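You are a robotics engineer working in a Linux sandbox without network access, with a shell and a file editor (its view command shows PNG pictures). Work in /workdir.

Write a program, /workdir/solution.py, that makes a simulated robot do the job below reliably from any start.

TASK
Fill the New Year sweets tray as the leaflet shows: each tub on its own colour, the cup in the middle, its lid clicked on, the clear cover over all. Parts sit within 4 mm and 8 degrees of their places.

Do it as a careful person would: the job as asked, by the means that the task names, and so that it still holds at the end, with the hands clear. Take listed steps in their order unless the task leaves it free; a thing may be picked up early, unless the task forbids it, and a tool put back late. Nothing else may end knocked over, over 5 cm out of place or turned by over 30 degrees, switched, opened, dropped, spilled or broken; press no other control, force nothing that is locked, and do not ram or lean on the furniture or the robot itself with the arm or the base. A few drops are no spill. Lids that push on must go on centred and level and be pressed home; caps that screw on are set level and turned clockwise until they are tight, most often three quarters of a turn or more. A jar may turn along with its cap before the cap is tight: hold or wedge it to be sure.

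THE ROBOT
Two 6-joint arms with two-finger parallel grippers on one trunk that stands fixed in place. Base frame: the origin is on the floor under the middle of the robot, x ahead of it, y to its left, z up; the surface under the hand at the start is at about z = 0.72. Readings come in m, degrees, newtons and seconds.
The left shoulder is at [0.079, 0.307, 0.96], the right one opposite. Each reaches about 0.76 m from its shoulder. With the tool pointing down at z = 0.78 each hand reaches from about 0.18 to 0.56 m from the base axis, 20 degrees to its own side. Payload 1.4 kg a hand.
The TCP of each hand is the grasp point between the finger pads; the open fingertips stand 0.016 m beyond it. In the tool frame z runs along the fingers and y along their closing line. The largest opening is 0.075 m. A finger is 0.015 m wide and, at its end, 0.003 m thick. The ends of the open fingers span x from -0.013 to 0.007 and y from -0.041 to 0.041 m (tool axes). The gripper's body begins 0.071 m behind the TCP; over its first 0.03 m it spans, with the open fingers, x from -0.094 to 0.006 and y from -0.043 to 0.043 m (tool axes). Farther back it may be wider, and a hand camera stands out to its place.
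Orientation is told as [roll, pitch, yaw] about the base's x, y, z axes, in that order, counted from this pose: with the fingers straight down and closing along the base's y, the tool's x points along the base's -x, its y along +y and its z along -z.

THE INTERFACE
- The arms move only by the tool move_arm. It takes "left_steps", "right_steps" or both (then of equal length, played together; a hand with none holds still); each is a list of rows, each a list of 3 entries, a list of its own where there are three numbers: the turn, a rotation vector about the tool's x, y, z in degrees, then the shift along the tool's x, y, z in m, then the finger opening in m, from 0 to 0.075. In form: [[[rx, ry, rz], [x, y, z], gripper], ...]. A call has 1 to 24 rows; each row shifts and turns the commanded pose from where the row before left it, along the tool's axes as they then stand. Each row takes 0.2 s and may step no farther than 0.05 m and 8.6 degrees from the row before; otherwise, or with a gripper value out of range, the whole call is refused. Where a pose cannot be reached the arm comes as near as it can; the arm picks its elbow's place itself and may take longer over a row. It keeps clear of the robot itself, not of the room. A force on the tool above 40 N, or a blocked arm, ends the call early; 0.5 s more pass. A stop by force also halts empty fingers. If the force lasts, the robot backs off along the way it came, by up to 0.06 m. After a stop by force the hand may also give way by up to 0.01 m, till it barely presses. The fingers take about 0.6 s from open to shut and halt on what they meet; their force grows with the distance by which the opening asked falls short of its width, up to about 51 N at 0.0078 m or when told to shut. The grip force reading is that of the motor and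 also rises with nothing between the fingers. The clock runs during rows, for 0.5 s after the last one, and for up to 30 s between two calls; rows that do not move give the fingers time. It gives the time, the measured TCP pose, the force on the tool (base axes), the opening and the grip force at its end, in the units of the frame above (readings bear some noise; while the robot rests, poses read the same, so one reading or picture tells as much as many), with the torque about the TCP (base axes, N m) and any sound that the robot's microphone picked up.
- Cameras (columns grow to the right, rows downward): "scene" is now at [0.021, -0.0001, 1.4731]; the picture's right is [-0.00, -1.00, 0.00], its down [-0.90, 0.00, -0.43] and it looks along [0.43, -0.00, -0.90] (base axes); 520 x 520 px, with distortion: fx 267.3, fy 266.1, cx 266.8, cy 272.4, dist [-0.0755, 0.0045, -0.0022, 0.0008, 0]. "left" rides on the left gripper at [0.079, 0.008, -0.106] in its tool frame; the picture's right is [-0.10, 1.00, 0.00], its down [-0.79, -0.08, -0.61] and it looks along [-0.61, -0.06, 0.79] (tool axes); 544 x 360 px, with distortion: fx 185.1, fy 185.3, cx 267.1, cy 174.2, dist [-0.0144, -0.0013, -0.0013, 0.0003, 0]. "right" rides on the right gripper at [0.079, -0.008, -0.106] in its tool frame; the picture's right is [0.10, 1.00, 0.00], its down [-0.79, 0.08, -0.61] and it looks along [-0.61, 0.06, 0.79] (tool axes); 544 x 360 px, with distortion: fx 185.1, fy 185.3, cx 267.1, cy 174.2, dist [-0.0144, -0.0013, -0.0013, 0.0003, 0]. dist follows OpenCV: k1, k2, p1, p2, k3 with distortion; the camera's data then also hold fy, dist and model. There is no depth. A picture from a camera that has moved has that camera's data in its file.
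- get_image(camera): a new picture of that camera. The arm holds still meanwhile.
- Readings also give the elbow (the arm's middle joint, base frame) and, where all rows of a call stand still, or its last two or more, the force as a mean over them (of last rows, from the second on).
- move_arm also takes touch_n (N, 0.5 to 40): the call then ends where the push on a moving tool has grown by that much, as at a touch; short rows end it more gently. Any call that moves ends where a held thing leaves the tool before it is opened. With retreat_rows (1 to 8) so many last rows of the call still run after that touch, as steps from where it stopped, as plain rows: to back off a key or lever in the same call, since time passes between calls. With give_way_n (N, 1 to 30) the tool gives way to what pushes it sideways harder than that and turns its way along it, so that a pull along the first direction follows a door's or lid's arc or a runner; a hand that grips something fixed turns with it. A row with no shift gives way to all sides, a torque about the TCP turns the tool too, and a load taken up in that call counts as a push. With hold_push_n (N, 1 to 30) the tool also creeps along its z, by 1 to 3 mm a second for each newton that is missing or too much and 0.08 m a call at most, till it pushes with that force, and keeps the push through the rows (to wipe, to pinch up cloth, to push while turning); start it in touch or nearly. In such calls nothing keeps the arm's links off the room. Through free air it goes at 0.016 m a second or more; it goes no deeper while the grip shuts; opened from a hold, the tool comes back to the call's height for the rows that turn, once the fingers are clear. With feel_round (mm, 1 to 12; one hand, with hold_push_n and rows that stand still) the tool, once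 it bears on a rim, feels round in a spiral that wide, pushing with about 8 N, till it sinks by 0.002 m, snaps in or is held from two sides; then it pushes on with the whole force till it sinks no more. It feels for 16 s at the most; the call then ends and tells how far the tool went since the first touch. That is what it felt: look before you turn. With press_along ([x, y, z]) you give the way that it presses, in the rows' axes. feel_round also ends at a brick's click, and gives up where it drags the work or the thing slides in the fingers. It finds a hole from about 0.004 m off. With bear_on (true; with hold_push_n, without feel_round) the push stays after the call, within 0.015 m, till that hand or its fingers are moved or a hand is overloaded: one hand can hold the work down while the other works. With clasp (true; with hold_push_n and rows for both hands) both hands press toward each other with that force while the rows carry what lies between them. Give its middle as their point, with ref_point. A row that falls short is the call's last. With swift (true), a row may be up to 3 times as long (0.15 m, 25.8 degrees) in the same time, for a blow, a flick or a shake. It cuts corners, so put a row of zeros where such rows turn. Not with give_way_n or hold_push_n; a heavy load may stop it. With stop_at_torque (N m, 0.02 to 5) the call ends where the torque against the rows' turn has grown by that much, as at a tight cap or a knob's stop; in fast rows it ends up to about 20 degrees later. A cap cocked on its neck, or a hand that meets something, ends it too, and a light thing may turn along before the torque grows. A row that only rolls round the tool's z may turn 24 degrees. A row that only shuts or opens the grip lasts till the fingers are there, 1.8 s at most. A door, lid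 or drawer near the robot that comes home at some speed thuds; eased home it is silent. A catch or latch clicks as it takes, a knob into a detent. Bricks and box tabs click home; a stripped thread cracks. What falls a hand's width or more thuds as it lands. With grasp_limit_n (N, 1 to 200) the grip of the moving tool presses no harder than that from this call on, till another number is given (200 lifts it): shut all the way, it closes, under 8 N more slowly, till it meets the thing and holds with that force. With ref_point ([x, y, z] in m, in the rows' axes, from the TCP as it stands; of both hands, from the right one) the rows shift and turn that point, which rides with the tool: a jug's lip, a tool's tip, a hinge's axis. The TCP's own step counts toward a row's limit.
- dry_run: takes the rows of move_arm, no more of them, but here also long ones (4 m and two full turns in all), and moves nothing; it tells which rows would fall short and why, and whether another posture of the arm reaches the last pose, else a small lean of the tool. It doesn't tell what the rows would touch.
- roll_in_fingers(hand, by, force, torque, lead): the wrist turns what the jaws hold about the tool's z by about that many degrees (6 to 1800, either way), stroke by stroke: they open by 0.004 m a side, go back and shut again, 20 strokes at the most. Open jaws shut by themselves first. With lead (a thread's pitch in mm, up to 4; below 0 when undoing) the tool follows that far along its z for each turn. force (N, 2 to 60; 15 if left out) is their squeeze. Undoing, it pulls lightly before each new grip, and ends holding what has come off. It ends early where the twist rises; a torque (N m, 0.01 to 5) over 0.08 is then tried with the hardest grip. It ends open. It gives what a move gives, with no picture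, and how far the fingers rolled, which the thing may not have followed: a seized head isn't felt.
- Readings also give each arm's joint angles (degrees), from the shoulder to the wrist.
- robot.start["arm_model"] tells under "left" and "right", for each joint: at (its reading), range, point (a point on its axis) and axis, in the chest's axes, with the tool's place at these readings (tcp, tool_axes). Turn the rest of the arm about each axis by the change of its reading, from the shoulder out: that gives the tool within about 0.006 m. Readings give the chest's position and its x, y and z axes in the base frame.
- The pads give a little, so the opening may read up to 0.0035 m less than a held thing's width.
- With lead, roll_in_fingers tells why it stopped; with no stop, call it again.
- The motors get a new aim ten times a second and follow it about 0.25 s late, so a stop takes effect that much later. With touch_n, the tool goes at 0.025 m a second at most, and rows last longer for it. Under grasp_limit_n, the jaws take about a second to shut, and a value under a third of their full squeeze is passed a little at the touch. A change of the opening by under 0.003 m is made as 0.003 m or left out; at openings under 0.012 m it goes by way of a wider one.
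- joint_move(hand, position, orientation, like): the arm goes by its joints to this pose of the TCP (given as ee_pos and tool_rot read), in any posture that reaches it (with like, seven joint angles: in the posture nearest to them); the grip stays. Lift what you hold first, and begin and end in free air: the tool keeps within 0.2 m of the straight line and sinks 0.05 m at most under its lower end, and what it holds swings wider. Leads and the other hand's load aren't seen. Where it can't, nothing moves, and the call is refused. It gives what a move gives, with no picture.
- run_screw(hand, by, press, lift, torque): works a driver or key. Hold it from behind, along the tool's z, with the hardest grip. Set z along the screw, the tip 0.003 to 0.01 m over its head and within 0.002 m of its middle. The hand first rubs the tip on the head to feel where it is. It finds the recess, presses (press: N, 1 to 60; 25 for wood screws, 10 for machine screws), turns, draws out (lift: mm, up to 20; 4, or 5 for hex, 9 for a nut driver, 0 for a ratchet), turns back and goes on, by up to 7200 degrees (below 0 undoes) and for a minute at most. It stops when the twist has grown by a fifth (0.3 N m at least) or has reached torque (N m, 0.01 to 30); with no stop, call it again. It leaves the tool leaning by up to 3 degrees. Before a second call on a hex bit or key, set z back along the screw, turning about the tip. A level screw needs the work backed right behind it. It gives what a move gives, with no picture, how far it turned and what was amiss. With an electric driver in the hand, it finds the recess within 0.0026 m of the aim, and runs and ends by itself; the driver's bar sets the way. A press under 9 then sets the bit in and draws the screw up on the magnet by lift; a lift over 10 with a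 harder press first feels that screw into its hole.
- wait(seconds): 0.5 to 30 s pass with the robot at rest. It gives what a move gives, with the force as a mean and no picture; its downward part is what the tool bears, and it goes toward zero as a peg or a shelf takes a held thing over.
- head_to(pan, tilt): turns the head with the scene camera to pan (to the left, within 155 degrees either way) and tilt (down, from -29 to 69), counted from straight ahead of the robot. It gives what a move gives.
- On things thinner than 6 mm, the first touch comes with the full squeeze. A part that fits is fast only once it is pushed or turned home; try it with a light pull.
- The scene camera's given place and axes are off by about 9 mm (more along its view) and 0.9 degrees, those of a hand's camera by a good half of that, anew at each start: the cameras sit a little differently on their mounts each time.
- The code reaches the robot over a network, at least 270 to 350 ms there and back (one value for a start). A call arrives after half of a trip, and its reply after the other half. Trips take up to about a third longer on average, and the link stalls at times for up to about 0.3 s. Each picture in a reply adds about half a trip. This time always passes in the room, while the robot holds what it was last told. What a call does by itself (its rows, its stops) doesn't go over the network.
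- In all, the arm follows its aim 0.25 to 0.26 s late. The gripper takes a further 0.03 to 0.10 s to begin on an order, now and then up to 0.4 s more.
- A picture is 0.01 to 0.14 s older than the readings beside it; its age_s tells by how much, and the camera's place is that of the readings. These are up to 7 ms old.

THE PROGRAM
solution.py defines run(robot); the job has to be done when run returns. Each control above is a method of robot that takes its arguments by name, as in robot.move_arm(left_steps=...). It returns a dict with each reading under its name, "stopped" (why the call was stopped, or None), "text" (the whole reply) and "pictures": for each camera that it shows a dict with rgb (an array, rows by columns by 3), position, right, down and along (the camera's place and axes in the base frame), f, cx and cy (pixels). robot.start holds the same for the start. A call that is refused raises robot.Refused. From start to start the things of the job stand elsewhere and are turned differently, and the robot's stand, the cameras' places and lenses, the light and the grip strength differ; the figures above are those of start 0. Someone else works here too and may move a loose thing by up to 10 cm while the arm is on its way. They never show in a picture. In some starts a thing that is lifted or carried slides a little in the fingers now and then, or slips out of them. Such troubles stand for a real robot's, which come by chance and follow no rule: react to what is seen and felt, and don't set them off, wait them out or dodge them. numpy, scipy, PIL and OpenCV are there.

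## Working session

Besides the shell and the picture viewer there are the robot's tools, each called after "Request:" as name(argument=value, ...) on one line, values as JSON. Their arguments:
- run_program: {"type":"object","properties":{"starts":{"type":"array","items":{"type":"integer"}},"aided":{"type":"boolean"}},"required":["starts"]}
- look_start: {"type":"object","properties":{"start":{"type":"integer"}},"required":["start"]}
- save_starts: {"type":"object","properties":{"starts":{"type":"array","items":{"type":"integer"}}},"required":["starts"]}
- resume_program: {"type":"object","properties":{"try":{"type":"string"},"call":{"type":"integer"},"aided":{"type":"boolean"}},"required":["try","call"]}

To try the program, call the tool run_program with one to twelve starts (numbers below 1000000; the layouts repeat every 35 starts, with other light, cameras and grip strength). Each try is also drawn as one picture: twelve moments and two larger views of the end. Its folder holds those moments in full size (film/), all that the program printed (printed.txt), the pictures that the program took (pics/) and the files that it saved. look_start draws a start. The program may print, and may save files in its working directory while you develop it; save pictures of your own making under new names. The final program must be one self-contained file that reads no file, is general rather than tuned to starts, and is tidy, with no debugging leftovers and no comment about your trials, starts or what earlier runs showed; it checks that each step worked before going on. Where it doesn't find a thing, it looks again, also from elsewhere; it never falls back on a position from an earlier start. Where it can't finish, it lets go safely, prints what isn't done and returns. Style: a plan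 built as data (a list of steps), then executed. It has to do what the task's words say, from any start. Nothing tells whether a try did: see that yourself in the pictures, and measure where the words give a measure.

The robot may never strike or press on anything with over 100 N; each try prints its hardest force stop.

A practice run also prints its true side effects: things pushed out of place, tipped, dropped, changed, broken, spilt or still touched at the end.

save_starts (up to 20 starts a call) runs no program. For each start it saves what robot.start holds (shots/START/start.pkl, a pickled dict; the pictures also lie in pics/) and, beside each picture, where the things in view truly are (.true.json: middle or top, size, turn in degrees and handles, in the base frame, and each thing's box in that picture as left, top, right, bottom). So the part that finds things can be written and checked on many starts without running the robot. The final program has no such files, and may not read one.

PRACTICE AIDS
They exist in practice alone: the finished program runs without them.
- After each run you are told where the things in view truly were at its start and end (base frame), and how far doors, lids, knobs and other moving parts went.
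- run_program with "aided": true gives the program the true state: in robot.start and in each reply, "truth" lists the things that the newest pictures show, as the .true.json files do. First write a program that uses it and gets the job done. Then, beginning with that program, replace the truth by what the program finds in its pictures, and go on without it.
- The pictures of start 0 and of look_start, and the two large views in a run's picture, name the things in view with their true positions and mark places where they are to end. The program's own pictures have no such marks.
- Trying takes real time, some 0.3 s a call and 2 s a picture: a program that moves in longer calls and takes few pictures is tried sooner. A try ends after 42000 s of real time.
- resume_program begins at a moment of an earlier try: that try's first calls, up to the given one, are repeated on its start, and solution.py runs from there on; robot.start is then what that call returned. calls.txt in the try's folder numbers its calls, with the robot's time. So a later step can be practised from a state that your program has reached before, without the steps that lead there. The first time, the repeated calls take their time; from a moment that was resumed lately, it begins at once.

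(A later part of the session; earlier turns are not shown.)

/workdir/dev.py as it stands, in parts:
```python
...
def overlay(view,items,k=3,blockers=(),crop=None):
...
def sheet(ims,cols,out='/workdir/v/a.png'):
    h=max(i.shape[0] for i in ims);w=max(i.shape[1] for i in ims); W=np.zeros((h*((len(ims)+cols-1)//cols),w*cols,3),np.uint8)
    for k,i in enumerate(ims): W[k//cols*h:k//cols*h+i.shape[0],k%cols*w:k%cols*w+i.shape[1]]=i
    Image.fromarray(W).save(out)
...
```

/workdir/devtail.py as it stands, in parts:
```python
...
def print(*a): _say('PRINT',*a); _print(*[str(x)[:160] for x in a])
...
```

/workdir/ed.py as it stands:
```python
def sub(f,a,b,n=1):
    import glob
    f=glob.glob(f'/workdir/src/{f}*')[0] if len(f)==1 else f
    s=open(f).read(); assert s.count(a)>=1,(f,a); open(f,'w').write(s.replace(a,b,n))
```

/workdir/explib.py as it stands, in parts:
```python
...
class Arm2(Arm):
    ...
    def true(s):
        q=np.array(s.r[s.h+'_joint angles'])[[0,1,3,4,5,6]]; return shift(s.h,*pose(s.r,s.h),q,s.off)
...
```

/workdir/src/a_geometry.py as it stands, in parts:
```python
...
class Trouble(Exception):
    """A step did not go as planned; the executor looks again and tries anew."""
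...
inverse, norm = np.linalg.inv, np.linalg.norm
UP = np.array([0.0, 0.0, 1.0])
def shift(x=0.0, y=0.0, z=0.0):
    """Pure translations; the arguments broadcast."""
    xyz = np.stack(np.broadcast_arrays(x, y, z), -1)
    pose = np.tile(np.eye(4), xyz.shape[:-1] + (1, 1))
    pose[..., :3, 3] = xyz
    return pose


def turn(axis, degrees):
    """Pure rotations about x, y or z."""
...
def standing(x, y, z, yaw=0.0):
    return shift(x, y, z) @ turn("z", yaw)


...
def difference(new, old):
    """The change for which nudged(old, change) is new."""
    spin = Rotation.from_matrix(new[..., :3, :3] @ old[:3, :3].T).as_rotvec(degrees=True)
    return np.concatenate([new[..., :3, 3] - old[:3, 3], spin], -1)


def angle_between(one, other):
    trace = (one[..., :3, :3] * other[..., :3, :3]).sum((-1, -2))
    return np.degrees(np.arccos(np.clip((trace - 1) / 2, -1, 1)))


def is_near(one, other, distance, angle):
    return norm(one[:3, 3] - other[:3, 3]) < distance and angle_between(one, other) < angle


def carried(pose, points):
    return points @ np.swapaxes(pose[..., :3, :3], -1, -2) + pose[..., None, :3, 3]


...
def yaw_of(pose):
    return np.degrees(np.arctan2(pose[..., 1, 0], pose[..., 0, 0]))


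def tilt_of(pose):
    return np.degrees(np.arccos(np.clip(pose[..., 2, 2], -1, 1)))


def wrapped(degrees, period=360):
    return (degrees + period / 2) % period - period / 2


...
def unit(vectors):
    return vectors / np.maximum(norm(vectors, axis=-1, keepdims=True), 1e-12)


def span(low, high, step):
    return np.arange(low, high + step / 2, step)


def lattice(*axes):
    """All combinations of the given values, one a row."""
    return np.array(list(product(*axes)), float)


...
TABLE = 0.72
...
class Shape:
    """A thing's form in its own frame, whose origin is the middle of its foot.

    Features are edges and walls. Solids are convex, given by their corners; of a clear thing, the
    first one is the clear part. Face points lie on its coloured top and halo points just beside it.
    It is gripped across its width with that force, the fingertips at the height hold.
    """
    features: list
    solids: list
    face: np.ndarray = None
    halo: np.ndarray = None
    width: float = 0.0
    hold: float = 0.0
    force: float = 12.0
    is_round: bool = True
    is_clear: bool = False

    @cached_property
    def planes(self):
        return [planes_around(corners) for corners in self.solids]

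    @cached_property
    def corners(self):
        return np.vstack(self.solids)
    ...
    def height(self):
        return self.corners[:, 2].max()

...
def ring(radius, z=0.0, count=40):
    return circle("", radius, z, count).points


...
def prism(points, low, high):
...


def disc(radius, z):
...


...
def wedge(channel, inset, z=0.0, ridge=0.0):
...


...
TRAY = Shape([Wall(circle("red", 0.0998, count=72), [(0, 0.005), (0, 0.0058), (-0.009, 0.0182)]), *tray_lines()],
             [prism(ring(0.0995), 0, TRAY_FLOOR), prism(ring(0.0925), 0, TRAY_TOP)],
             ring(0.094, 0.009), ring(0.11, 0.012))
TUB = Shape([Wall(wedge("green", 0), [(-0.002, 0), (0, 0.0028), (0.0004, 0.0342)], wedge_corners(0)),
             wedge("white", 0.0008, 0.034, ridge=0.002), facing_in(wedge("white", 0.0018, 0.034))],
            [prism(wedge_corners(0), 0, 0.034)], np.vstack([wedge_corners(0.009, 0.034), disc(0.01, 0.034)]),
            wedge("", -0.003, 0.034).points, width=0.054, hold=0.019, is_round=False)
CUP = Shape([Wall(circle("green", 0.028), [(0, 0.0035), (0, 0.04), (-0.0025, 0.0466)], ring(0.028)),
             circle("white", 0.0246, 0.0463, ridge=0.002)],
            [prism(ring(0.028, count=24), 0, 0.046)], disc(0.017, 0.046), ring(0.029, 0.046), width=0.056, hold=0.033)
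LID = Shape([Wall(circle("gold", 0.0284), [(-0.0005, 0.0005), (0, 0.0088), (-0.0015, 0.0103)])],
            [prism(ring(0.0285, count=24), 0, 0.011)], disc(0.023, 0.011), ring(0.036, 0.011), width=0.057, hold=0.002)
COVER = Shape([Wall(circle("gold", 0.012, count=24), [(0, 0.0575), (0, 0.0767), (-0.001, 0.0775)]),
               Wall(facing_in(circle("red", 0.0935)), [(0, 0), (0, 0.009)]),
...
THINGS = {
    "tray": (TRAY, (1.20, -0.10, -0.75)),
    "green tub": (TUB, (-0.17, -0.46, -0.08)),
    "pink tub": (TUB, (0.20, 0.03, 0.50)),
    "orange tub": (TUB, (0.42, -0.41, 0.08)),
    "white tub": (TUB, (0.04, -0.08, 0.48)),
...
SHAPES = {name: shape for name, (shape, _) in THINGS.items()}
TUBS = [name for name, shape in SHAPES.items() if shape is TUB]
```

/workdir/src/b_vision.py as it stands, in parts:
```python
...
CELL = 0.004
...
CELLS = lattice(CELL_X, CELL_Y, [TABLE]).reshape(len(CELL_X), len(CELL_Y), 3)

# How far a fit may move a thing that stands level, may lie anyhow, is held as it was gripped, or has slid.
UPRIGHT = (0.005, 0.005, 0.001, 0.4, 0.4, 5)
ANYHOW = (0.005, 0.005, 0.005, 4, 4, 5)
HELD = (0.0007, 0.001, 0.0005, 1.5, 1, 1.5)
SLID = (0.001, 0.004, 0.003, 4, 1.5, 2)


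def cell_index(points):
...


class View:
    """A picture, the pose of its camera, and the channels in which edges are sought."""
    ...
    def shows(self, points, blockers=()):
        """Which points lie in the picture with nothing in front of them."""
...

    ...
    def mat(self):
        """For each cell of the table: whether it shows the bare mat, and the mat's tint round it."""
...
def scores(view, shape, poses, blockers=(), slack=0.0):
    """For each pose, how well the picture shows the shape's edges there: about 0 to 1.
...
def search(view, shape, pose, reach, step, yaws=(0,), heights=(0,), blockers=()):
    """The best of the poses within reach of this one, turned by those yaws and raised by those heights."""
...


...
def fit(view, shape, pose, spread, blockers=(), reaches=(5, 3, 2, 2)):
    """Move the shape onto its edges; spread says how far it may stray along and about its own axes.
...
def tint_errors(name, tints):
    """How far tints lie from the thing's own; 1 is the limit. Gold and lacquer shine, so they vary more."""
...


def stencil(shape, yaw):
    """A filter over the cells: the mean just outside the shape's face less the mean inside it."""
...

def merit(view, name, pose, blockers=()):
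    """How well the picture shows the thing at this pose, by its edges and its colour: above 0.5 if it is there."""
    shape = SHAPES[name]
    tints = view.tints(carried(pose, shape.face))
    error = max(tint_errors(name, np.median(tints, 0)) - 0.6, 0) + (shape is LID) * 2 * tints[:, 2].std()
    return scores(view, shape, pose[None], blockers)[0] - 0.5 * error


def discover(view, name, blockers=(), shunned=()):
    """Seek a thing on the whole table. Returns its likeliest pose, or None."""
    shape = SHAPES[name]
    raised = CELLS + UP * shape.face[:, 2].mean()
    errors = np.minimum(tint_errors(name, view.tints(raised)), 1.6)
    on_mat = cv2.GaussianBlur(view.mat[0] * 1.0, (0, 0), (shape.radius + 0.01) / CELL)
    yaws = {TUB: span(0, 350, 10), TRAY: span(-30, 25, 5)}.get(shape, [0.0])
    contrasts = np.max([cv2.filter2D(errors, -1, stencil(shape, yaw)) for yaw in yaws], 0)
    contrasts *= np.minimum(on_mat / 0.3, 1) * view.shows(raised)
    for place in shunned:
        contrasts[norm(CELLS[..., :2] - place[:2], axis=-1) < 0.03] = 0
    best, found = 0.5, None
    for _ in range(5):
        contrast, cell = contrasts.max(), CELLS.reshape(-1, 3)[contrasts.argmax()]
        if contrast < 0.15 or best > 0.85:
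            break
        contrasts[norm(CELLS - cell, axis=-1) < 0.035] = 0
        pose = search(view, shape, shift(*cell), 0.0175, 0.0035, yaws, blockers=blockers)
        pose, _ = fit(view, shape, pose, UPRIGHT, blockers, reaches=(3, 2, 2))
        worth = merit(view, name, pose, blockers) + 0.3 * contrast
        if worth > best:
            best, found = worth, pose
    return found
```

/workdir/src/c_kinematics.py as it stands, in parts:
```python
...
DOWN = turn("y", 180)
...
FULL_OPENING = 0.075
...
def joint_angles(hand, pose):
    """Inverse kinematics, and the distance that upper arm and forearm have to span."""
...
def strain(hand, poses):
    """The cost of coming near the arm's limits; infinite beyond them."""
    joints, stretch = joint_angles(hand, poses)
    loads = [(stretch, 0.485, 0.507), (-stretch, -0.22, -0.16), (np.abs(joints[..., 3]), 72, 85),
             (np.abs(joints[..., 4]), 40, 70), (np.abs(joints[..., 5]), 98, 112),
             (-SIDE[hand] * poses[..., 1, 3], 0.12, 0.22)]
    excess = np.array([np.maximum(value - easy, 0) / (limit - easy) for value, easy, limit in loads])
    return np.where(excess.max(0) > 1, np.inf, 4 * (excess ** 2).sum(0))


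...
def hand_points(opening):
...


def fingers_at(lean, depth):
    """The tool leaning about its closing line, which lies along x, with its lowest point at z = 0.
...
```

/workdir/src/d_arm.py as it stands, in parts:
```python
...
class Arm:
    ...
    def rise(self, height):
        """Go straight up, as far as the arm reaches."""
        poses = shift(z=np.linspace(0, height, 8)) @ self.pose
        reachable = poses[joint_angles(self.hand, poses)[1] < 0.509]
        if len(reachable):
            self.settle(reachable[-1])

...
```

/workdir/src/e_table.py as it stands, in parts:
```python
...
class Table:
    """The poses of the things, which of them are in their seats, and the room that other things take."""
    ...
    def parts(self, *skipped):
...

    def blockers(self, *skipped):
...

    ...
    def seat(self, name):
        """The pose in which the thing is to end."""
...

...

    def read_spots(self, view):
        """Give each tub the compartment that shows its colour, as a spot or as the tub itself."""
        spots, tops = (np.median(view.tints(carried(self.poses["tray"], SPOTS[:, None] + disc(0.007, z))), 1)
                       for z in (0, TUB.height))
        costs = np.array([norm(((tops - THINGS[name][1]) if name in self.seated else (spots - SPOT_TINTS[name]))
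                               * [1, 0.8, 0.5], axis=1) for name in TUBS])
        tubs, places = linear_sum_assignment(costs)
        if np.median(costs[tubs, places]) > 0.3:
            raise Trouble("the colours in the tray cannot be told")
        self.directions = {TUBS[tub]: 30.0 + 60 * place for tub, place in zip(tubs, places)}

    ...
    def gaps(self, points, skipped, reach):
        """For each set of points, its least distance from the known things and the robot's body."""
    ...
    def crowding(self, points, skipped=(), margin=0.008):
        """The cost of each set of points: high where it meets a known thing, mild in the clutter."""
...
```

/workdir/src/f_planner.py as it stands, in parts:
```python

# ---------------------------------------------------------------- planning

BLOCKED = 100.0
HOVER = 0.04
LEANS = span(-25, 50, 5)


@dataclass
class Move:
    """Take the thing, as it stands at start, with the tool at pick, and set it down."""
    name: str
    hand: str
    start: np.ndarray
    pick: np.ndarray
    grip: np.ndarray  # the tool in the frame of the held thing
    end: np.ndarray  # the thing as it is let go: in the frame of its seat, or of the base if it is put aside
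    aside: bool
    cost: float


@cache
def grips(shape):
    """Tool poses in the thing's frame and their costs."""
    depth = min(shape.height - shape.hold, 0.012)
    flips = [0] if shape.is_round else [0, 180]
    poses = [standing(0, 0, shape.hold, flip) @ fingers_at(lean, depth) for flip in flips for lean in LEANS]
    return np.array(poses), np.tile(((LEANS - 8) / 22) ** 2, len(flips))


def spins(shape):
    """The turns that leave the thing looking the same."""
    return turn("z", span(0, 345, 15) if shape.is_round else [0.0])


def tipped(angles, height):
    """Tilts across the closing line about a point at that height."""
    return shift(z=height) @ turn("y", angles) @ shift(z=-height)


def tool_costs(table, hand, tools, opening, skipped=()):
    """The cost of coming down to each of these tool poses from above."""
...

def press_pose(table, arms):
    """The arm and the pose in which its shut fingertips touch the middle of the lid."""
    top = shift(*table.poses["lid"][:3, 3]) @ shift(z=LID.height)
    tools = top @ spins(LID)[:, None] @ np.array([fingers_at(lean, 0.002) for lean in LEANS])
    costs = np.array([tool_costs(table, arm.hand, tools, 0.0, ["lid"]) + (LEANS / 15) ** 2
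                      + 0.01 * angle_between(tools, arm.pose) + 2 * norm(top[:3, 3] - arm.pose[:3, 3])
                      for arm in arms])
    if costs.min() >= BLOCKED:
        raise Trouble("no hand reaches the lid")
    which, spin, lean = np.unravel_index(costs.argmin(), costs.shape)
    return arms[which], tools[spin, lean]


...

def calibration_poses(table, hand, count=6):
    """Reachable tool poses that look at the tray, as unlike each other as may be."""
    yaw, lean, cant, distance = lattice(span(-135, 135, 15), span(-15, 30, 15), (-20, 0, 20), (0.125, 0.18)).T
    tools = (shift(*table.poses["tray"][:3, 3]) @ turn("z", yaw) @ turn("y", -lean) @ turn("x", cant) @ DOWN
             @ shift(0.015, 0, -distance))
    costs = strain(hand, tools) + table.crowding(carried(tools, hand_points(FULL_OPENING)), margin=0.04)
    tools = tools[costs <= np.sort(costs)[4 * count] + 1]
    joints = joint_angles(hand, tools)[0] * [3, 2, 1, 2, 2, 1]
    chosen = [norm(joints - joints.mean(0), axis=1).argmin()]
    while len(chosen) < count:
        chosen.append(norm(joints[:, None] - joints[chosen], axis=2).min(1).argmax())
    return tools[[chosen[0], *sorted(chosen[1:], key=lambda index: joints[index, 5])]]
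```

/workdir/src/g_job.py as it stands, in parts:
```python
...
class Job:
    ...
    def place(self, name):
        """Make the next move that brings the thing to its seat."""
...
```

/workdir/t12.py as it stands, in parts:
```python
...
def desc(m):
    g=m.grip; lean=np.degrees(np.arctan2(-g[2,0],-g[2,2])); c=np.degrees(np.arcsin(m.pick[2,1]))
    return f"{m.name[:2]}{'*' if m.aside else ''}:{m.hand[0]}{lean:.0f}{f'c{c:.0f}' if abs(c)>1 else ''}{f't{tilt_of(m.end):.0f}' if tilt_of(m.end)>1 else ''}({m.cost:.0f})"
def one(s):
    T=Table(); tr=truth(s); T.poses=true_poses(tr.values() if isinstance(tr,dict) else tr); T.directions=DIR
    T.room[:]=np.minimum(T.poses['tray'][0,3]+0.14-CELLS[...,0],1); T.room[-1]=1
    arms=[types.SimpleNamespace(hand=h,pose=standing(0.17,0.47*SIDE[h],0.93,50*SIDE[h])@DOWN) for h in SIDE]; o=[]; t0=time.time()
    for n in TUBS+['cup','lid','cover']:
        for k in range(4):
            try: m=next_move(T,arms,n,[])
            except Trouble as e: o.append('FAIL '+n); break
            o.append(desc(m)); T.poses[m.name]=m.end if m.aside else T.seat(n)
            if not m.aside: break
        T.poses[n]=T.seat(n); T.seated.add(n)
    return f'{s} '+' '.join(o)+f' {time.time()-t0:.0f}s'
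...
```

```bash
cd /workdir && ls runs/014_start4 runs/014_start4/film | head -40; python - <<'E'
import pickle,numpy as np
for r,i in ((2,319),(4,117),(7,534)):
    s,log=pickle.load(open(f'/workdir/runs/014_start{r}/log.pkl','rb'))
    for n,k,x in log[i-2:i+6]:
        h='right' if r==2 else 'left'
        print(r,n,x.get(h+'_ee_pos'),x.get(h+'_opening'),x.get(h+'_grip_force'),x.get('heard'),[(t['name'][:12],t['centre'],t.get('tilt')) for t in x.get('truth') or [] if ({2:'lotus',4:'pumpkin',7:'ginger'}[r]) in t['name']])
E
```

```text
runs/014_start4:
calls.txt
film
film.png
log.pkl
log.txt
pics
printed.txt
solution.py
states.pkl

runs/014_start4/film:
00_0s.png
01_13s.png
02_31s.png
03_42s.png
04_65s.png
05_83s.png
06_99s.png
07_115s.png
08_139s.png
09_155s.png
10_186s.png
11_213s.png
2 move_arm [0.4772, -0.1479, 0.7914] 0.0525 8.2 None [('lotus seed t', [0.483, -0.149, 0.773], 0)]
2 move_arm [0.4074, -0.0652, 0.7987] 0.0369 0.0 None [('lotus seed t', [0.441, -0.115, 0.737], 0)]
2 move_arm [0.4076, -0.0657, 0.8267] 0.0096 0.0 None [('lotus seed t', [0.441, -0.115, 0.737], 0)]
2 dry_run None None None None [('lotus seed t', [0.441, -0.115, 0.737], 0)]
2 move_arm [0.3942, -0.0586, 0.7894] 0.0 0.1 None [('lotus seed t', [0.441, -0.115, 0.737], 0)]
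2 move_arm [0.3916, -0.0604, 0.7861] 0.0 0.1 None [('lotus seed t', [0.441, -0.115, 0.737], 0)]
2 get_image None None None None [('lotus seed t', [0.441, -0.115, 0.737], 0)]
4 dry_run None None None None [('pumpkin seed', [0.32, 0.032, 0.761], 0)]
4 move_arm [0.4517, 0.1188, 0.7986] 0.0336 0.0 None [('pumpkin seed', [0.411, 0.088, 0.756], 8)]
4 move_arm [0.4509, 0.1201, 0.8271] 0.0 40.2 None [('pumpkin seed', [0.411, 0.088, 0.756], 8)]
4 dry_run None None None None [('pumpkin seed', [0.411, 0.088, 0.756], 8)]
4 move_arm [0.3131, 0.0351, 0.7877] 0.0 40.2 None [('pumpkin seed', [0.411, 0.088, 0.756], 8)]
4 get_image None None None None [('pumpkin seed', [0.411, 0.088, 0.756], 8)]
7 move_arm [0.3735, 0.1404, 0.7768] 0.0536 0.1 None [('candied ging', [0.383, 0.14, 0.741], 5)]
7 move_arm [0.3759, 0.1399, 0.7795] 0.0422 0.1 None [('candied ging', [0.388, 0.144, 0.737], 0)]
7 move_arm [0.3741, 0.1399, 0.8079] 0.0241 0.0 None [('candied ging', [0.388, 0.144, 0.737], 0)]
7 dry_run None None None None [('candied ging', [0.388, 0.144, 0.737], 0)]
7 move_arm [0.3738, 0.1398, 0.8458] 0.0009 0.0 None [('candied ging', [0.388, 0.144, 0.737], 0)]
7 move_arm [0.3764, 0.1396, 0.8471] 0.0009 0.1 None [('candied ging', [0.388, 0.144, 0.737], 0)]
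7 move_arm [0.3811, 0.1365, 0.7911] 0.0009 0.1 None [('candied ging', [0.388, 0.144, 0.737], 0)]
7 move_arm [0.3772, 0.1394, 0.7862] 0.0009 0.0 None [('candied ging', [0.388, 0.144, 0.737], 0)]
```

```bash
cd /workdir && cat t40.py mkhead.py ed.py; python - <<'E'
import json
for t in json.load(open('/workdir/start0/pics/000_scene.true.json')) if 0 else []: print(t)
import glob
f=sorted(glob.glob('/workdir/shots/0/pics/*scene*.true.json'))[0]
d=json.load(open(f)); d=d['things'] if isinstance(d,dict) and 'things' in d else d
for t in d: print(t['name'],t['centre'],t['size'])
E
```

```text
from dev import *
from multiprocessing import Pool
_m=merit; L=[]
def merit(v,n,p,b=()):
    r=_m(v,n,p,b); L.append((r,p)); return r
discover.__globals__['merit']=merit
def one(h):
    v=View(h['pic']); v.pose=h['pose']; o=[]
    for n in list(THINGS)[1:]:
        if n in h['seated'] or n not in h['tp']: continue
        T=Table(); T.poses={k:p for k,p in h['tp'].items() if k in h['seated'] or k=='tray'}; T.seated=h['seated']
        L.clear(); P=discover(v,n,T.blockers('tray')); t=h['tp'][n]
        good=P is not None and norm(P[:2,3]-t[:2,3])<.012 and (n not in TUBS or abs(wrapped(yaw_of(P)-yaw_of(t)))<9)
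        own=max([r for r,p in L if norm(p[:2,3]-t[:2,3])<.012]+[0])
        L.clear(); Q=discover(v,n,T.blockers('tray'),[t[:3,3]]); oth=max([(r,p[:2,3].round(2).tolist()) for r,p in L if norm(p[:2,3]-t[:2,3])>.04]+[(0,0)])
        still=_m(v,n,search(v,SHAPES[n],t,.01,.002))
        o.append((n,good,own,oth,still,h['run'],h['i']))
    return o
if __name__=='__main__':
    R=sum(Pool(2).map(one,pickle.load(open('head.pkl','rb')),1),[])
    for n in list(THINGS)[1:]:
        r=[x for x in R if x[0]==n]; f=lambda a:np.percentile(a,[0,10,50,90,100]).round(2)
        print(n,len(r),'own',f([x[2] for x in r])[:3],'other',f([x[3][0] for x in r])[2:],'still',f([x[4] for x in r])[:2],[(x[5][4:],x[6],round(float(x[2]),2),round(float(x[3][0]),2),x[3][1]) for x in r if not x[1]][:4])
# parked head pictures with truth -> head.pkl
from dev import *
import sys
out=[]
for d in sorted(sum([glob.glob(f'runs/{r}_*') for r in sys.argv[1:]],[])):
    if not glob.glob(d+'/log.pkl'): continue
    st,log=pickle.load(open(d+'/log.pkl','rb')); seen=set()
    for i,(n,k,r) in enumerate(log):
        if n=='get_image' and k['camera']=='scene' and r.get('truth'):
            tp=true_poses(r['truth']); key=sum(p[2,3]>.724 for p in tp.values())
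            if key in seen or key not in (0,3,5,7,8) or 'tray' not in tp: continue
            seen.add(key); v=View(r['pictures']['scene']); T=Table(); T.poses=tp; T.seated={n for n,p in tp.items() if p[2,3]>.724 and n!='cover'}
            tr=T.filled_tray(); P=search(v,tr,tp['tray'],.048,.004,(-2,2)); P,ag=fit(v,tr,P,(0.01,0.01,0.012,0.7,0.7,1.5))
            out.append(dict(run=d[5:].replace('_start','.'),i=i+1,pic=v.picture,pose=tp['tray']@inverse(P)@v.pose,tp=tp,seated=T.seated,ag=ag))
pickle.dump(out,open('head.pkl','wb')); print(len(out),min(o['ag'] for o in out))
def sub(f,a,b,n=1):
    import glob
    f=glob.glob(f'/workdir/src/{f}*')[0] if len(f)==1 else f
    s=open(f).read(); assert s.count(a)>=1,(f,a); open(f,'w').write(s.replace(a,b,n))
lacquer sweets tray [0.46, -0.02, 0.729] [0.199, 0.199, 0.019]
candied kumquat tub [0.384, -0.287, 0.737] [0.054, 0.083, 0.034]
coconut ribbon tub [0.232, -0.161, 0.737] [0.054, 0.083, 0.034]
pumpkin seed tub [0.417, -0.18, 0.737] [0.054, 0.083, 0.034]
candied ginger tub [0.565, -0.3, 0.737] [0.054, 0.083, 0.034]
candied tamarind tub [0.533, -0.175, 0.737] [0.054, 0.083, 0.034]
lotus seed tub [0.472, -0.325, 0.737] [0.054, 0.083, 0.034]
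melon seed cup [0.251, -0.068, 0.743] [0.056, 0.056, 0.046]
clear tray cover [0.46, 0.22, 0.759] [0.194, 0.194, 0.078]
gold cup lid [0.545, 0.098, 0.725] [0.057, 0.057, 0.011]
blue phin cup [0.44, -0.43, 0.75] [0.082, 0.082, 0.06]
mailer leaflet [0.517, 0.555, 0.853] [0.42, 0.193, 0.265]
small coffee glass [0.387, -0.51, 0.759] [0.058, 0.058, 0.078]
gold phin lid [0.545, -0.43, 0.737] [0.064, 0.064, 0.034]
small coffee glass [0.475, -0.515, 0.759] [0.058, 0.058, 0.078]
sweets tray leaflet [0.716, -0.3, 0.853] [0.42, 0.193, 0.265]
```

```bash
cd /workdir && python - <<'E'
from ed import sub
s=open('src/b_vision.py').read()
i=s.index('def merit(view')
s=s[:i]+'''def merit(view, name, pose, blockers=()):
    """How well the picture shows the thing at this pose, by its edges and its colour."""
    shape = SHAPES[name]
    tints = view.tints(carried(pose, shape.face))
    error = max(tint_errors(name, np.median(tints, 0)) - 0.6, 0) + (shape is LID) * 2 * tints[:, 2].std()
    return scores(view, shape, pose[None], blockers)[0] - 0.5 * error


def shake(view, shape, pose, blockers):
    """Seek the pose of a thing that may lie askew: shake the best poses so far about their tops, less and less."""
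    random, top = np.random.default_rng(0), shift(z=shape.face[:, 2].mean())
    poses = pose[None] @ top
    sight = unit(poses[0, :3, 3] - view.eye)
    for scale in (1, 0.7, 0.45, 0.25):
        poses, steps = poses[random.integers(len(poses), size=700)], scale * random.normal(size=(700, 7))
        poses[:, :3, 3] += 0.004 * steps[:, :3] + 0.012 * steps[:, 3:4] * sight
        poses[:, :3, :3] @= Rotation.from_rotvec(steps[:, 4:] * [11, 11, 7], degrees=True).as_matrix()
        poses = poses[np.argsort(-scores(view, shape, poses @ inverse(top), blockers, slack=3 * scale))[:20]]
    return poses[0] @ inverse(top)


def discover(view, name, blockers=(), handicaps=0.0, heights=None):
    """Seek a thing in the whole view: level on the mat, or lying anyhow at about one of these heights.

    The handicaps of the cells count against it. Returns its likeliest pose, or None.
    """
    shape, places = SHAPES[name], CELLS + np.reshape(heights or [0], (-1, 1, 1, 1)) * UP
    raised, handicaps = places + UP * shape.face[:, 2].mean(), np.broadcast_to(handicaps, CELLS.shape[:2])
    yaws = {TUB: span(0, 350, 10), TRAY: span(-30, 25, 5)}.get(shape, [0.0])
    contrasts = np.array([np.max([cv2.filter2D(errors, -1, stencil(shape, yaw)) for yaw in yaws], 0)
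                          for errors in np.minimum(tint_errors(name, view.tints(raised)), 1.6)]) * view.shows(raised)
    if not heights:
        contrasts *= np.minimum(cv2.GaussianBlur(view.mat[0] * 1.0, (0, 0), (shape.radius + 0.01) / CELL) / 0.3, 1)
    contrasts -= handicaps
    best, found = shape.least_merit + 0.12, None
    for _ in range(10):
        peak = np.unravel_index(contrasts.argmax(), contrasts.shape)
        contrast = contrasts[peak]
        if contrast < 0.15 or best > shape.least_merit + 0.5:
            break
        contrasts[peak[0]][norm(CELLS - CELLS[peak[1:]], axis=-1) < 0.035] = 0
        pose = search(view, shape, shift(*places[peak]), 0.0175, 0.0035, yaws, blockers=blockers)
        if heights:
            pose = shake(view, shape, pose, blockers)
        pose, _ = fit(view, shape, pose, ANYHOW if heights else UPRIGHT, blockers, reaches=(3, 2, 2))
        worth = merit(view, name, pose, blockers) + 0.3 * min(contrast, 0.6) - handicaps[peak[1:]]
        if worth > best:
            best, found = worth, pose
    return found
'''
open('src/b_vision.py','w').write(s)
sub('a','''    force: float = 12.0
''','''    force: float = 12.0
    least_merit: float = 0.33
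''')
sub('a','''    It is gripped across its width with that force, the fingertips at the height hold.
''','''    It is gripped across its width with that force, the fingertips at the height hold.
    A picture that shows it gives it least_merit or more.
''')
sub('a','''[prism(ring(0.0285, count=24), 0, 0.011)], disc(0.023, 0.011), ring(0.036, 0.011), width=0.057, hold=0.002)''','''[prism(ring(0.0285, count=24), 0, 0.011)], disc(0.023, 0.011), ring(0.036, 0.011),
            width=0.057, hold=0.002, least_merit=0.6)''')
sub('b','''HELD = (0.0007, 0.001, 0.0005, 1.5, 1, 1.5)
SLID = (0.001, 0.004, 0.003, 4, 1.5, 2)
''','''HELD = (0.0007, 0.002, 0.001, 1.5, 1, 1.5)
''')
sub('b','stands level, may lie anyhow, is held as it was gripped, or has slid.','stands level, may lie anyhow, or is held.')
sub('e','''    def read_spots(''','''    def footprints(self, name):
        """The cells on which the thing's middle cannot be, since a known thing stands there."""
        return np.any([norm(CELLS[..., :2] - pose[:2, 3], axis=-1) < 0.55 * (shape.radius + SHAPES[name].radius)
                       for shape, pose in self.parts(name)], 0)

    def read_spots(''')
E
cat > t40.py <<'E'
from dev import *
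from multiprocessing import Pool
_m=merit; L=[]
def merit(v,n,p,b=()):
    r=_m(v,n,p,b); L.append((r,p)); return r
discover.__globals__['merit']=merit
def one(h):
    v=View(h['pic']); v.pose=h['pose']; o=[]
    T=Table(); T.poses={k:p for k,p in h['tp'].items() if k in h['seated'] or k=='tray'}; T.seated=h['seated']
    for n in list(THINGS)[1:]:
        if n in h['seated'] or n not in h['tp']: continue
        L.clear(); P=discover(v,n,T.blockers('tray'),1.0*T.footprints(n)); t=h['tp'][n]; k=len(L)
        good=P is not None and norm(P[:2,3]-t[:2,3])<.012 and (n not in TUBS or abs(wrapped(yaw_of(P)-yaw_of(t)))<9)
        own=max([r for r,p in L if norm(p[:2,3]-t[:2,3])<.012]+[0])
        oth=max([(r,p[:2,3].round(2).tolist()) for r,p in L if norm(p[:2,3]-t[:2,3])>.04]+[(0,0)])
        o.append((n,good,own,oth,k,h['run'],h['i'],P is None))
        T.poses[n]=t
    return o
if __name__=='__main__':
    R=sum(Pool(2).map(one,pickle.load(open('head.pkl','rb')),1),[])
    for n in list(THINGS)[1:]:
        r=[x for x in R if x[0]==n]; f=lambda a:np.percentile(a,[0,10,50,90,100]).round(2)
        print(n,len(r),'own',f([x[2] for x in r])[:3],'other',f([x[3][0] for x in r])[2:],'tries',f([x[4] for x in r])[2:],[(x[5][4:],x[6],x[7],round(float(x[2]),2),round(float(x[3][0]),2),x[3][1]) for x in r if not x[1]][:4])
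E
OMP_NUM_THREADS=1 timeout 570 python t40.py
```

```text
green tub 13 own [0.61 0.73 0.77] other [0. 0. 0.] tries [1. 1. 1.] []
pink tub 13 own [0.46 0.52 0.61] other [0.04 0.23 0.28] tries [ 7.   9.6 10. ] []
orange tub 13 own [0.61 0.63 0.7 ] other [0.   0.26 0.34] tries [ 1.   8.2 10. ] []
white tub 22 own [0.   0.4  0.45] other [0.23 0.26 0.31] tries [10. 10. 10.] [('5', 295, True, 0.0, 0.23, [0.57, 0.31])]
brown tub 22 own [0.65 0.71 0.76] other [0. 0. 0.] tries [1. 1. 1.] []
yellow tub 29 own [0.42 0.48 0.55] other [0.   0.06 0.18] tries [ 6.   8.2 10. ] []
cup 29 own [0.68 0.7  0.78] other [0. 0. 0.] tries [1. 1. 1.] []
lid 35 own [0.79 0.8  0.83] other [0.43 0.5  0.53] tries [ 8. 10. 10.] []
cover 40 own [0.67 0.68 0.72] other [0. 0. 0.] tries [1. 1. 1.] []
```

```bash
cd /workdir && cat > t41.py <<'E'
from dev import *
H=[h for h in pickle.load(open('head.pkl','rb')) if h['run']=='014.5' and h['i']==295][0]
v=View(H['pic']); v.pose=H['pose']; t=H['tp']['white tub']
print(t[:3,3],merit(v,'white tub',t),np.median(v.tints(carried(t,TUB.face)),0),np.median(v.tints(carried(t,TUB.halo)),0))
print(cv2.GaussianBlur(v.mat[0]*1.0,(0,0),(TUB.radius+.01)/CELL)[cell_index(t[:3,3])], tint_errors('white tub',v.tints(carried(t,TUB.face))).round(1), tint_errors('white tub',v.tints(carried(t,TUB.halo))).round(1))
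a=overlay(v,[(TUB,t)],5,crop=250); b=cv2.resize((v.mat[0][::-1,::-1]*255).astype(np.uint8),None,fx=2,fy=2)[...,None].repeat(3,2)
sheet([a,b],2)
E
python t41.py
```

```text
[ 0.5   -0.369  0.72 ] 0.45107740600556373 [ 0.02281577 -0.05546953  0.38096566] [ 0.02375462 -0.05669435  0.33250019]
0.5818260800904381 [0.7 0.4 0.4 0.4 0.4 0.5 0.4 0.4 0.4 0.6 0.3 0.3 0.3 0.3 0.3 0.4 0.5 0.5 0.4 0.3 0.3 0.4 0.3 0.4 0.4 0.4 0.4] [2.  0.4 0.3 0.3 0.3 0.4 0.4 0.4 0.4 0.5 0.5 0.6 0.7 1.  0.9 1.  0.6 0.4 0.4 0.5 0.5 0.5 0.3 0.2 0.2 0.2 0.2 0.2 1.  1.2 1.3 1.4 1.6 1.8 1.7 1.8 1.7 1.7 1.7 1.8 1.9 1.8 2. ]
```

View /workdir/v/a.png

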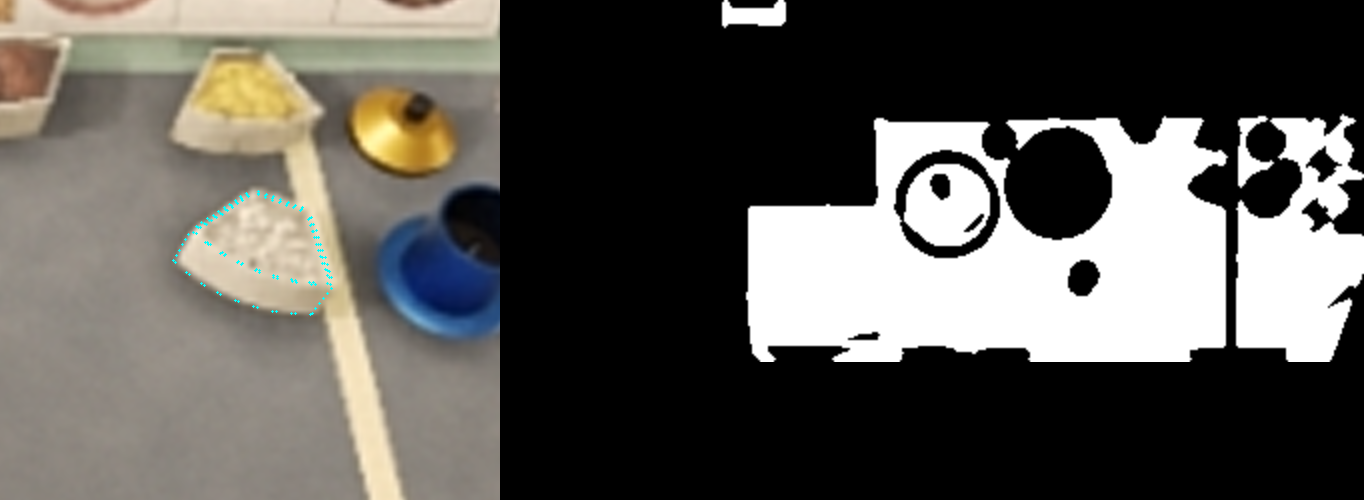

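```bash
cd /workdir && python - <<'E'
from ed import sub
sub('a','wedge("", -0.003, 0.034).points','wedge("", -0.01, 0.034).points')
sub('b','size = int(shape.radius / CELL) + 5','size = int(shape.radius / CELL) + 7')
E
OMP_NUM_THREADS=1 timeout 570 python t40.py
```

```text
green tub 13 own [0.61 0.73 0.77] other [0. 0. 0.] tries [1. 1. 2.] []
pink tub 13 own [0.46 0.52 0.61] other [0.04 0.23 0.28] tries [ 7.   9.8 10. ] []
orange tub 13 own [0.61 0.63 0.7 ] other [0.   0.19 0.35] tries [ 1.   8.2 10. ] []
white tub 22 own [0.39 0.41 0.46] other [0.25 0.29 0.3 ] tries [10. 10. 10.] []
brown tub 22 own [0.65 0.71 0.76] other [0. 0. 0.] tries [1. 1. 1.] []
yellow tub 29 own [0.42 0.48 0.55] other [0.   0.05 0.18] tries [ 7.   9.2 10. ] []
cup 29 own [0.68 0.7  0.78] other [0. 0. 0.] tries [1. 1. 1.] []
lid 35 own [0.79 0.8  0.83] other [0.43 0.5  0.53] tries [ 8. 10. 10.] []
cover 40 own [0.67 0.68 0.72] other [0. 0. 0.] tries [1. 1. 1.] []
```

```bash
cd /workdir && python - <<'E'
from ed import sub
s=open('src/f_planner.py').read()
i=s.index('def press_pose(table')
j=s.index('def calibration_poses(')
mid=s[i:j]
head='''

# ---------------------------------------------------------------- planning

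BLOCKED, DETOUR = 100.0, 7.0  # the costs of a collision and of one more move
HOVER = 0.04
LEANS = span(-25, 50, 5)


@dataclass
class Move:
    """Take the thing, as it stands at start, with the tool at pick, and bring it to end."""
    kind: str  # "seat", "lift aside" or "drag aside"
    name: str
    hand: str
    start: np.ndarray
    pick: np.ndarray
    grip: np.ndarray  # the tool in the frame of the held thing
    end: np.ndarray  # in the frame of the seat, or of the base for a move aside
    cost: float


@cache
def grips(shape):
    """Tool poses in the thing's frame and their costs."""
    depth = min(shape.height - shape.hold, 0.012)
    flips = [0] if shape.is_round else [0, 180]
    poses = [standing(0, 0, shape.hold, flip) @ fingers_at(lean, depth) for flip in flips for lean in LEANS]
    return np.array(poses), np.tile(((LEANS - 8) / 22) ** 2 + (np.maximum(LEANS - 30, 0) / 8) ** 2, len(flips))


def spins(shape):
    """The turns that leave the thing looking the same."""
    return turn("z", span(0, 345, 15) if shape.is_round else [0.0])


def tipped(angles, height):
    """Tilts across the closing line about a point at that height."""
    return shift(z=height) @ turn("y", angles) @ shift(z=-height)


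def tool_costs(table, hand, tools, opening, skipped=()):
    """The cost of coming down to each of these tool poses from above."""
    costs = np.maximum(strain(hand, tools), strain(hand, shift(z=HOVER) @ tools))
    reachable = np.isfinite(costs)
    costs[reachable] += table.crowding(carried(tools[reachable], hand_points(opening)), skipped)
    return costs


def loose_opening(shape):
    """How far the fingers open to let the thing go."""
    return shape.width + (0.005 if shape is CUP else 0.009)


def free_stands(table, name):
    """Poses on the bare mat, well apart from each other and from everything else, to put a thing aside."""
    shape = SHAPES[name]
    places = lattice(span(0.26, 0.5, 0.02), span(-0.3, 0.36, 0.02), [TABLE])
    room = np.minimum(table.gaps(places[:, None] + 0.005 * UP, [name], 0.2), table.room[(0, *cell_index(places))])
    chosen = []
    while room.max() > shape.radius + 0.012 and len(chosen) < 10:
        chosen.append(places[(np.minimum(room, shape.radius + 0.05) - 0.05 * norm(places - [0.36, 0, TABLE], axis=1)
                              ).argmax()])
        room[norm(places - chosen[-1], axis=1) < 0.07] = 0
    yaws = [0.0] if shape.is_round else span(0, 340, 20)
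    return np.array([standing(*place, yaw) for place in chosen for yaw in yaws]).reshape(-1, 4, 4)


class Options:
    """One hand's ways to take a thing and to seat it, for each cant of the fingers and each grip.

    Canted fingers reach farther but hold a tub badly, so beyond a slight cant they only drag it.
    """

    def __init__(self, table, arm, name, bungled):
        self.table, self.hand, self.name, self.shape = table, arm.hand, name, SHAPES[name]
        shape, (level_grips, self.comfort) = self.shape, grips(self.shape)
        cants = np.array([0.0] if shape.is_round else [0, -7, 7, -13, 13, -19, 19])
        self.grips = (shift(z=-0.00015 * np.abs(cants)) @ tipped(cants, shape.hold))[:, None] @ level_grips
        self.carry_costs = np.where(np.abs(cants) > 7, np.inf, (cants / 5) ** 2)[:, None]
        self.starts = table.poses[name] @ spins(shape)
        self.picks = self.starts[:, None, None] @ self.grips
        self.pick_costs = (tool_costs(table, arm.hand, self.picks, FULL_OPENING, [name]) + self.comfort
                           + (cants[:, None] / 7) ** 2 + 0.01 * angle_between(self.picks, arm.pose)
                           + 2 * norm(self.starts[0, :3, 3] - arm.pose[:3, 3]))
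        for pose in bungled:
            self.pick_costs += 3 * (angle_between(self.picks, pose) < 25) * is_near(pose, self.starts[0], 0.06, 360)
        tilts = np.array([0.0] if shape.is_round else [0, -4, 4, -8, 8, -12, 12])
        raised = shift(0.001 * (shape is TUB), 0, shape.width / 2 * np.sin(np.radians(np.abs(tilts))))
        self.ends = spins(shape) @ raised @ tipped(tilts, 0.006)
        tools = table.seat(name) @ self.ends[:, None, None] @ self.grips
        self.seat_costs = (tool_costs(table, arm.hand, tools, loose_opening(shape), [name])
                           + np.abs(tilts[:, None, None]) / 2)

    def stand_costs(self, stands):
        """For each stand, turn of the thing and grip, the cost of the tool being there."""
        tools = stands[:, None, None] @ spins(self.shape)[:, None] @ self.grips[0]
        return tool_costs(self.table, self.hand, tools, FULL_OPENING, [self.name])

    def best(self, kind, ends, end_costs):
        """The cheapest move to one of these ends, whose costs are given by end, cant and grip."""
        totals = self.pick_costs.min(0) + end_costs + (0 if kind == "drag aside" else self.carry_costs)
        end, cant, grip = np.unravel_index(totals.argmin(), totals.shape)
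        spin = self.pick_costs[:, cant, grip].argmin()
        return Move(kind, self.name, self.hand, self.starts[spin], self.picks[spin, cant, grip],
                    self.grips[cant, grip], ends[end], totals.min())


def onward_costs(options, there, limit):
    """For each stand, the cost of seating the thing from it, if that is under the limit, or else of taking it up."""
    return DETOUR + np.min([(costs.min(1) + option.comfort + np.minimum(option.seat_costs[:, 0].min(0), limit)).min(1)
                            for option, costs in zip(options, there)], 0)


def lifts_aside(table, options, name, away_from=None):
    """Each hand's best move to a free stand: to seat the thing from there, or to clear the way to another."""
    stands = free_stands(table, name)
    if away_from is not None:
        stands = stands[norm(stands[:, :3, 3] - away_from[:3, 3], axis=1) > SHAPES[name].radius + 0.17]
    if not len(stands):
        return []
    there = [option.stand_costs(stands) for option in options]
    onward = onward_costs(options, there, np.inf if away_from is None else 10)
    ends = (stands[:, None] @ spins(SHAPES[name])).reshape(-1, 4, 4)
    return [option.best("lift aside", ends, (costs + onward[:, None, None]).reshape(len(ends), 1, -1))
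            for option, costs in zip(options, there)]


def drags_aside(table, options, name):
    """Each hand's best way to draw a tub nearer over the mat."""
    steps = lattice(span(-0.12, 0, 0.02), span(-0.08, 0.08, 0.02), span(-40, 40, 20))
    dx, dy, yaw = np.multiply.outer(steps.T, span(0.25, 1, 0.25))
    ways = shift(dx, dy) @ table.poses[name] @ turn("z", yaw)
    costs = table.crowding(carried(ways, wedge("", 0, 0.015).points), [name]).max(1)
    costs += 15 * norm(steps[:, :2], axis=1) + (steps[:, 2] / 30) ** 2
    ways, costs = ways[costs < 20], costs[costs < 20]
    if not len(ways):
        return []
    costs += onward_costs(options, [option.stand_costs(ways[:, -1]) for option in options], 2 * DETOUR)
    moves = []
    for option in options:
        handy = option.pick_costs[0] < option.pick_costs.min() + 3
        along = np.full((len(ways), *handy.shape), np.inf)
        along[:, handy] = tool_costs(table, option.hand, ways[:, 1::2, None] @ option.grips[handy], FULL_OPENING,
                                     [name]).mean(1)
        moves.append(option.best("drag aside", ways[:, -1], along / 2 + costs[:, None, None]))
    return moves


def cheapest(moves):
    return min(moves, key=lambda move: move.cost)


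def next_move(table, arms, name, bungled):
    """The move that brings the thing to its seat, or on its way, or clears a neighbour out of the way."""
    options = [Options(table, arm, name, bungled) for arm in arms]
    move = cheapest([option.best("seat", option.ends, option.seat_costs) for option in options])
    if move.cost > DETOUR + 3:
        move = cheapest([move] + lifts_aside(table, options, name))
    if move.cost > DETOUR + 8 and name in TUBS and table.is_on_mat(table.poses[name]):
        move = cheapest([move] + drags_aside(table, options, name))
    here = table.poses[name]
    apart = {other: norm(pose[:3, 3] - here[:3, 3]) - SHAPES[other].radius for other, pose in table.poses.items()
             if other not in {name, "tray", *table.seated}}
    for other in sorted(apart, key=apart.get):
        if move.cost >= BLOCKED / 2 and apart[other] < 0.1:
            options = [Options(table, arm, other, bungled) for arm in arms]
            move = cheapest([move] + lifts_aside(table, options, other, away_from=here))
    if move.cost >= BLOCKED:
        raise Trouble(f"no hand can bring the {name} to its place")
    return move


def way_out(table, move, tool):
    """The move that sets a held thing down on the handiest free stand."""
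    ends = (free_stands(table, move.name)[:, None] @ spins(SHAPES[move.name])).reshape(-1, 4, 4)
    ends = np.concatenate([ends, move.start[None]])
    tools = ends @ move.grip
    costs = (tool_costs(table, move.hand, tools, FULL_OPENING, [move.name]) + 0.01 * angle_between(tools, tool)
             + 5 * norm(tools[:, :3, 3] - tool[:3, 3], axis=1) + tilt_of(ends))
    return replace(move, kind="lift aside", end=ends[costs.argmin()])


'''
tail='''def viewpoints(table, hand, place, distances):
    """Tool poses from which the hand's camera sees the place, and their costs."""
    yaw, lean, cant, distance = lattice(span(-135, 135, 15), span(-15, 30, 15), (-20, 0, 20), distances).T
    tools = shift(*place) @ turn("z", yaw) @ turn("y", -lean) @ turn("x", cant) @ DOWN @ shift(0.015, 0, -distance)
    return tools, strain(hand, tools) + table.crowding(carried(tools, hand_points(FULL_OPENING)), margin=0.04)


def lookout(table, arms, place, bungled):
    """The arm and the pose for a look down on the place."""
    choices = []
    for arm in arms:
        tools, costs = viewpoints(table, arm.hand, place, [0.1])
        costs += (tilt_of(tools @ DOWN) / 15) ** 2 + 0.01 * angle_between(tools, arm.pose)
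        costs += sum(3 * (angle_between(tools, pose) < 40) * is_near(pose, shift(*place), 0.15, 360) for pose in bungled)
        choices.append((costs.min() + 2 * norm(place - arm.pose[:3, 3]), arm, tools[costs.argmin()]))
    return min(choices, key=lambda choice: choice[0])[1:]


def calibration_poses(table, hand, count=6):
    """Reachable tool poses that look at the tray, as unlike each other as may be."""
    tools, costs = viewpoints(table, hand, table.poses["tray"][:3, 3], [0.125, 0.18])
    tools = tools[costs <= np.sort(costs)[4 * count] + 1]
    joints = joint_angles(hand, tools)[0] * [3, 2, 1, 2, 2, 1]
    chosen = [norm(joints - joints.mean(0), axis=1).argmin()]
    while len(chosen) < count:
        chosen.append(norm(joints[:, None] - joints[chosen], axis=2).min(1).argmax())
    return tools[[chosen[0], *sorted(chosen[1:], key=lambda index: joints[index, 5])]]
'''
open('src/f_planner.py','w').write(head+mid+tail)
sub('c','(stretch, 0.485, 0.507)','(stretch, 0.485, 0.511)')
sub('d','< 0.509]','< 0.513]')
sub('e','''    def footprints(''','''    def is_on_mat(self, pose):
        return (pose[2, 3] < TABLE + 0.009 and tilt_of(pose) < 5
                and norm(pose[:2, 3] - self.poses["tray"][:2, 3]) > TRAY.radius + 0.015)

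    def footprints(''')
sub('t12.py',"'*' if m.aside else ''","{'s':'','l':'*','d':'~'}[m.kind[0]]")
sub('t12.py',"m.end if m.aside else","m.end if m.kind!='seat' else")
sub('t12.py',"if not m.aside: break","if m.kind=='seat': break")
sub('t12.py',"({m.cost:.0f})\"","({m.cost:.0f})\"+(str(np.round(difference(m.end,m.start)[[0,1,5]]*[100,100,1]).astype(int).tolist()).replace(' ','') if m.kind[0]=='d' else '')")
E
OMP_NUM_THREADS=1 timeout 550 python t12.py | sed 's/ [a-z][a-z]:[lr]-\?[0-9]*([0-7])//g'
```

```text
  File "/workdir/t12.py", line 8
    return f"{m.name[:2]}{{'s':'','l':'*','d':'~'}[m.kind[0]]}:{m.hand[0]}{lean:.0f}{f'c{c:.0f}' if abs(c)>1 else ''}{f't{tilt_of(m.end):.0f}' if tilt_of(m.end)>1 else ''}({m.cost:.0f})"+(str(np.round(difference(m.end,m.start)[[0,1,5]]*[100,100,1]).astype(int).tolist()).replace(' ','') if m.kind[0]=='d' else '')
                                                 ^
SyntaxError: f-string: single '}' is not allowed
```

```bash
cd /workdir && sed -i "s/{{'s':'','l':'\*','d':'~'}\[m.kind\[0\]\]}/{dict(s='',l='*',d='~')[m.kind[0]]}/" t12.py && OMP_NUM_THREADS=1 timeout 550 python t12.py | sed 's/ [a-z][a-z]:[lr]-\?[0-9]*([0-7])//g'
```

```text
0 gr:r20t12(8) pi*:r-10(13) ye:r20(16) li:l20(10) 4s
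1 gr*:r5(12) pi*:l-10(12) pi:l-5t4(5) or:l30(10) ye:r35t4(20) 4s
2 pi:l5t8(7) or*:r-10(9) wh:r30t8(7) br*:r30c-7(14) ye*:r10c-7(18) li:l-15(12) 3s
3 pi:l30t4(6) br~:r0c-13(19)[-6,0,20] 2s
4 gr*:r-10(12) or*:r-5(9) ye*:r35c-7(25) li:l25(8) 3s
5 gr:r5t12(10) or*:r10(9) br~:r30c13(22)[-6,-2,0] ye~:r5c13(18)[-6,2,0] li:l35(12) 4s
6 gr:r10t12(10) or*:r10(8) br:r0(16) ye:r20(8) li:l20(10) 2s
7 gr*:r-5(23) ye:r35c7t4(12) li:l15(10) 2s
8 gr*:r0(22) gr:l40t12(16) or*:r5(8) wh:r5c7t4(7) ye*:r5c7(13) co*:l20(9) li:l40(12) 7s
9 gr:r15t12(10) or*:r5(8) br~:r0c13(22)[-6,-4,0] ye~:r25c13(20)[-6,0,-20] li:l25(19) 4s
10 gr*:r-5(12) pi:l30t8(9) wh:r-5t4(4) br~:r20c13(15)[-4,0,20] ye*:r-25c7(25) 4s
11 gr:r10c-7t8(23) pi:l20t8(10) ye*:r40(15) li:l15(10) 2s
12 gr:l0t4(11) or*:r-10(9) br:l35(10) ye*:r40c-7(18) 3s
13 gr*:r5(22) gr:l40t12(13) pi:r25t8(10) br*:r10(8) ye~:r25c19(24)[-10,2,-20] 3s
14 gr:r5t8(8) pi*:r-10(13) br:r0(8) ye*:r10(9) li:l20(10) 1s
15 wh:r5t4(12) br~:r15c-13(23)[-8,6,0] ye*:l10(9) 3s
16 gr*:r-15c7(17) pi~:r10(23)[0,0,0] pi~:r10(23)[0,0,0] pi~:r10(23)[0,0,0] pi~:r10(23)[0,0,0] wh*:r5(8) FAIL brown tub FAIL yellow tub li:l25(15) 8s
17 ye*:r10c7(23) li:l10(9) 3s
18 gr*:r15(12) pi*:r0(12) ye*:r-5c7(16) 3s
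19 gr*:r10(12) pi*:r45c7(25) pi:l-5t4(4) br~:r20c-13(23)[-8,-4,20] ye:r35t4(19) li:l10(9) 5s
20 gr:l35c7t4(11) pi:r35t4(10) or*:r10(9) wh:r20t4(5) br~:r25c-13(20)[-8,-6,20] ye*:r-25(19) 3s
21 gr:r30t4(5) or*:r-10(9) br:r25(13) ye:r10(17) 4s
22 gr*:r5(12) or*:l10(9) wh:r10t4(5) br~:r20c19(25)[-8,-2,20] ye*:r-5c7(22) li:l25(8) 4s
23 gr:r5t12(8) ye~:r15c13(22)[-8,2,0] li:l25(20) 2s
24 gr*:r-5c-7(15) pi:l-5t4(4) br:r40(8) ye:r40(18) 3s
25 gr:r20t12(9) pi*:l-5(12) br:r25(16) ye:r35(17) 5s
26 pi:l-5t4(5) ye:r40(17) li:l10(9) 3s
27 gr:l35c7t4(11) pi*:r10(13) or*:r5(9) wh:r35(8) br~:r-5c-13(22)[-8,-2,0] li:l25(10) 3s
28 gr*:r0c7(15) pi*:r10(12) ye~:r25c13(25)[-8,2,0] 2s
29 gr*:r10(11) br:r10c7t4(16) ye:r30c-7t4(20) 3s
30 gr*:r-10(12) or*:r-15(9) 1s
31 gr:l0t12(12) br:r20c7t4(17) ye:r35t4(7) li:l10(9) 2s
32 gr*:r10(12) pi:l30t4(6) ye*:r-15(20) li:l10(9) 2s
33 pi:l5t8(6) wh:r30t8(8) br~:r10c-19(23)[-12,6,0] ye~:r30c13(22)[-12,8,20] 3s
34 gr:r-5t4(5) pi:r0t12(12) or~:r-15c-13(31)[0,-2,40] or*:r-15(9) br:r0(15) ye:r10(15) li:l25(8) 4s
```

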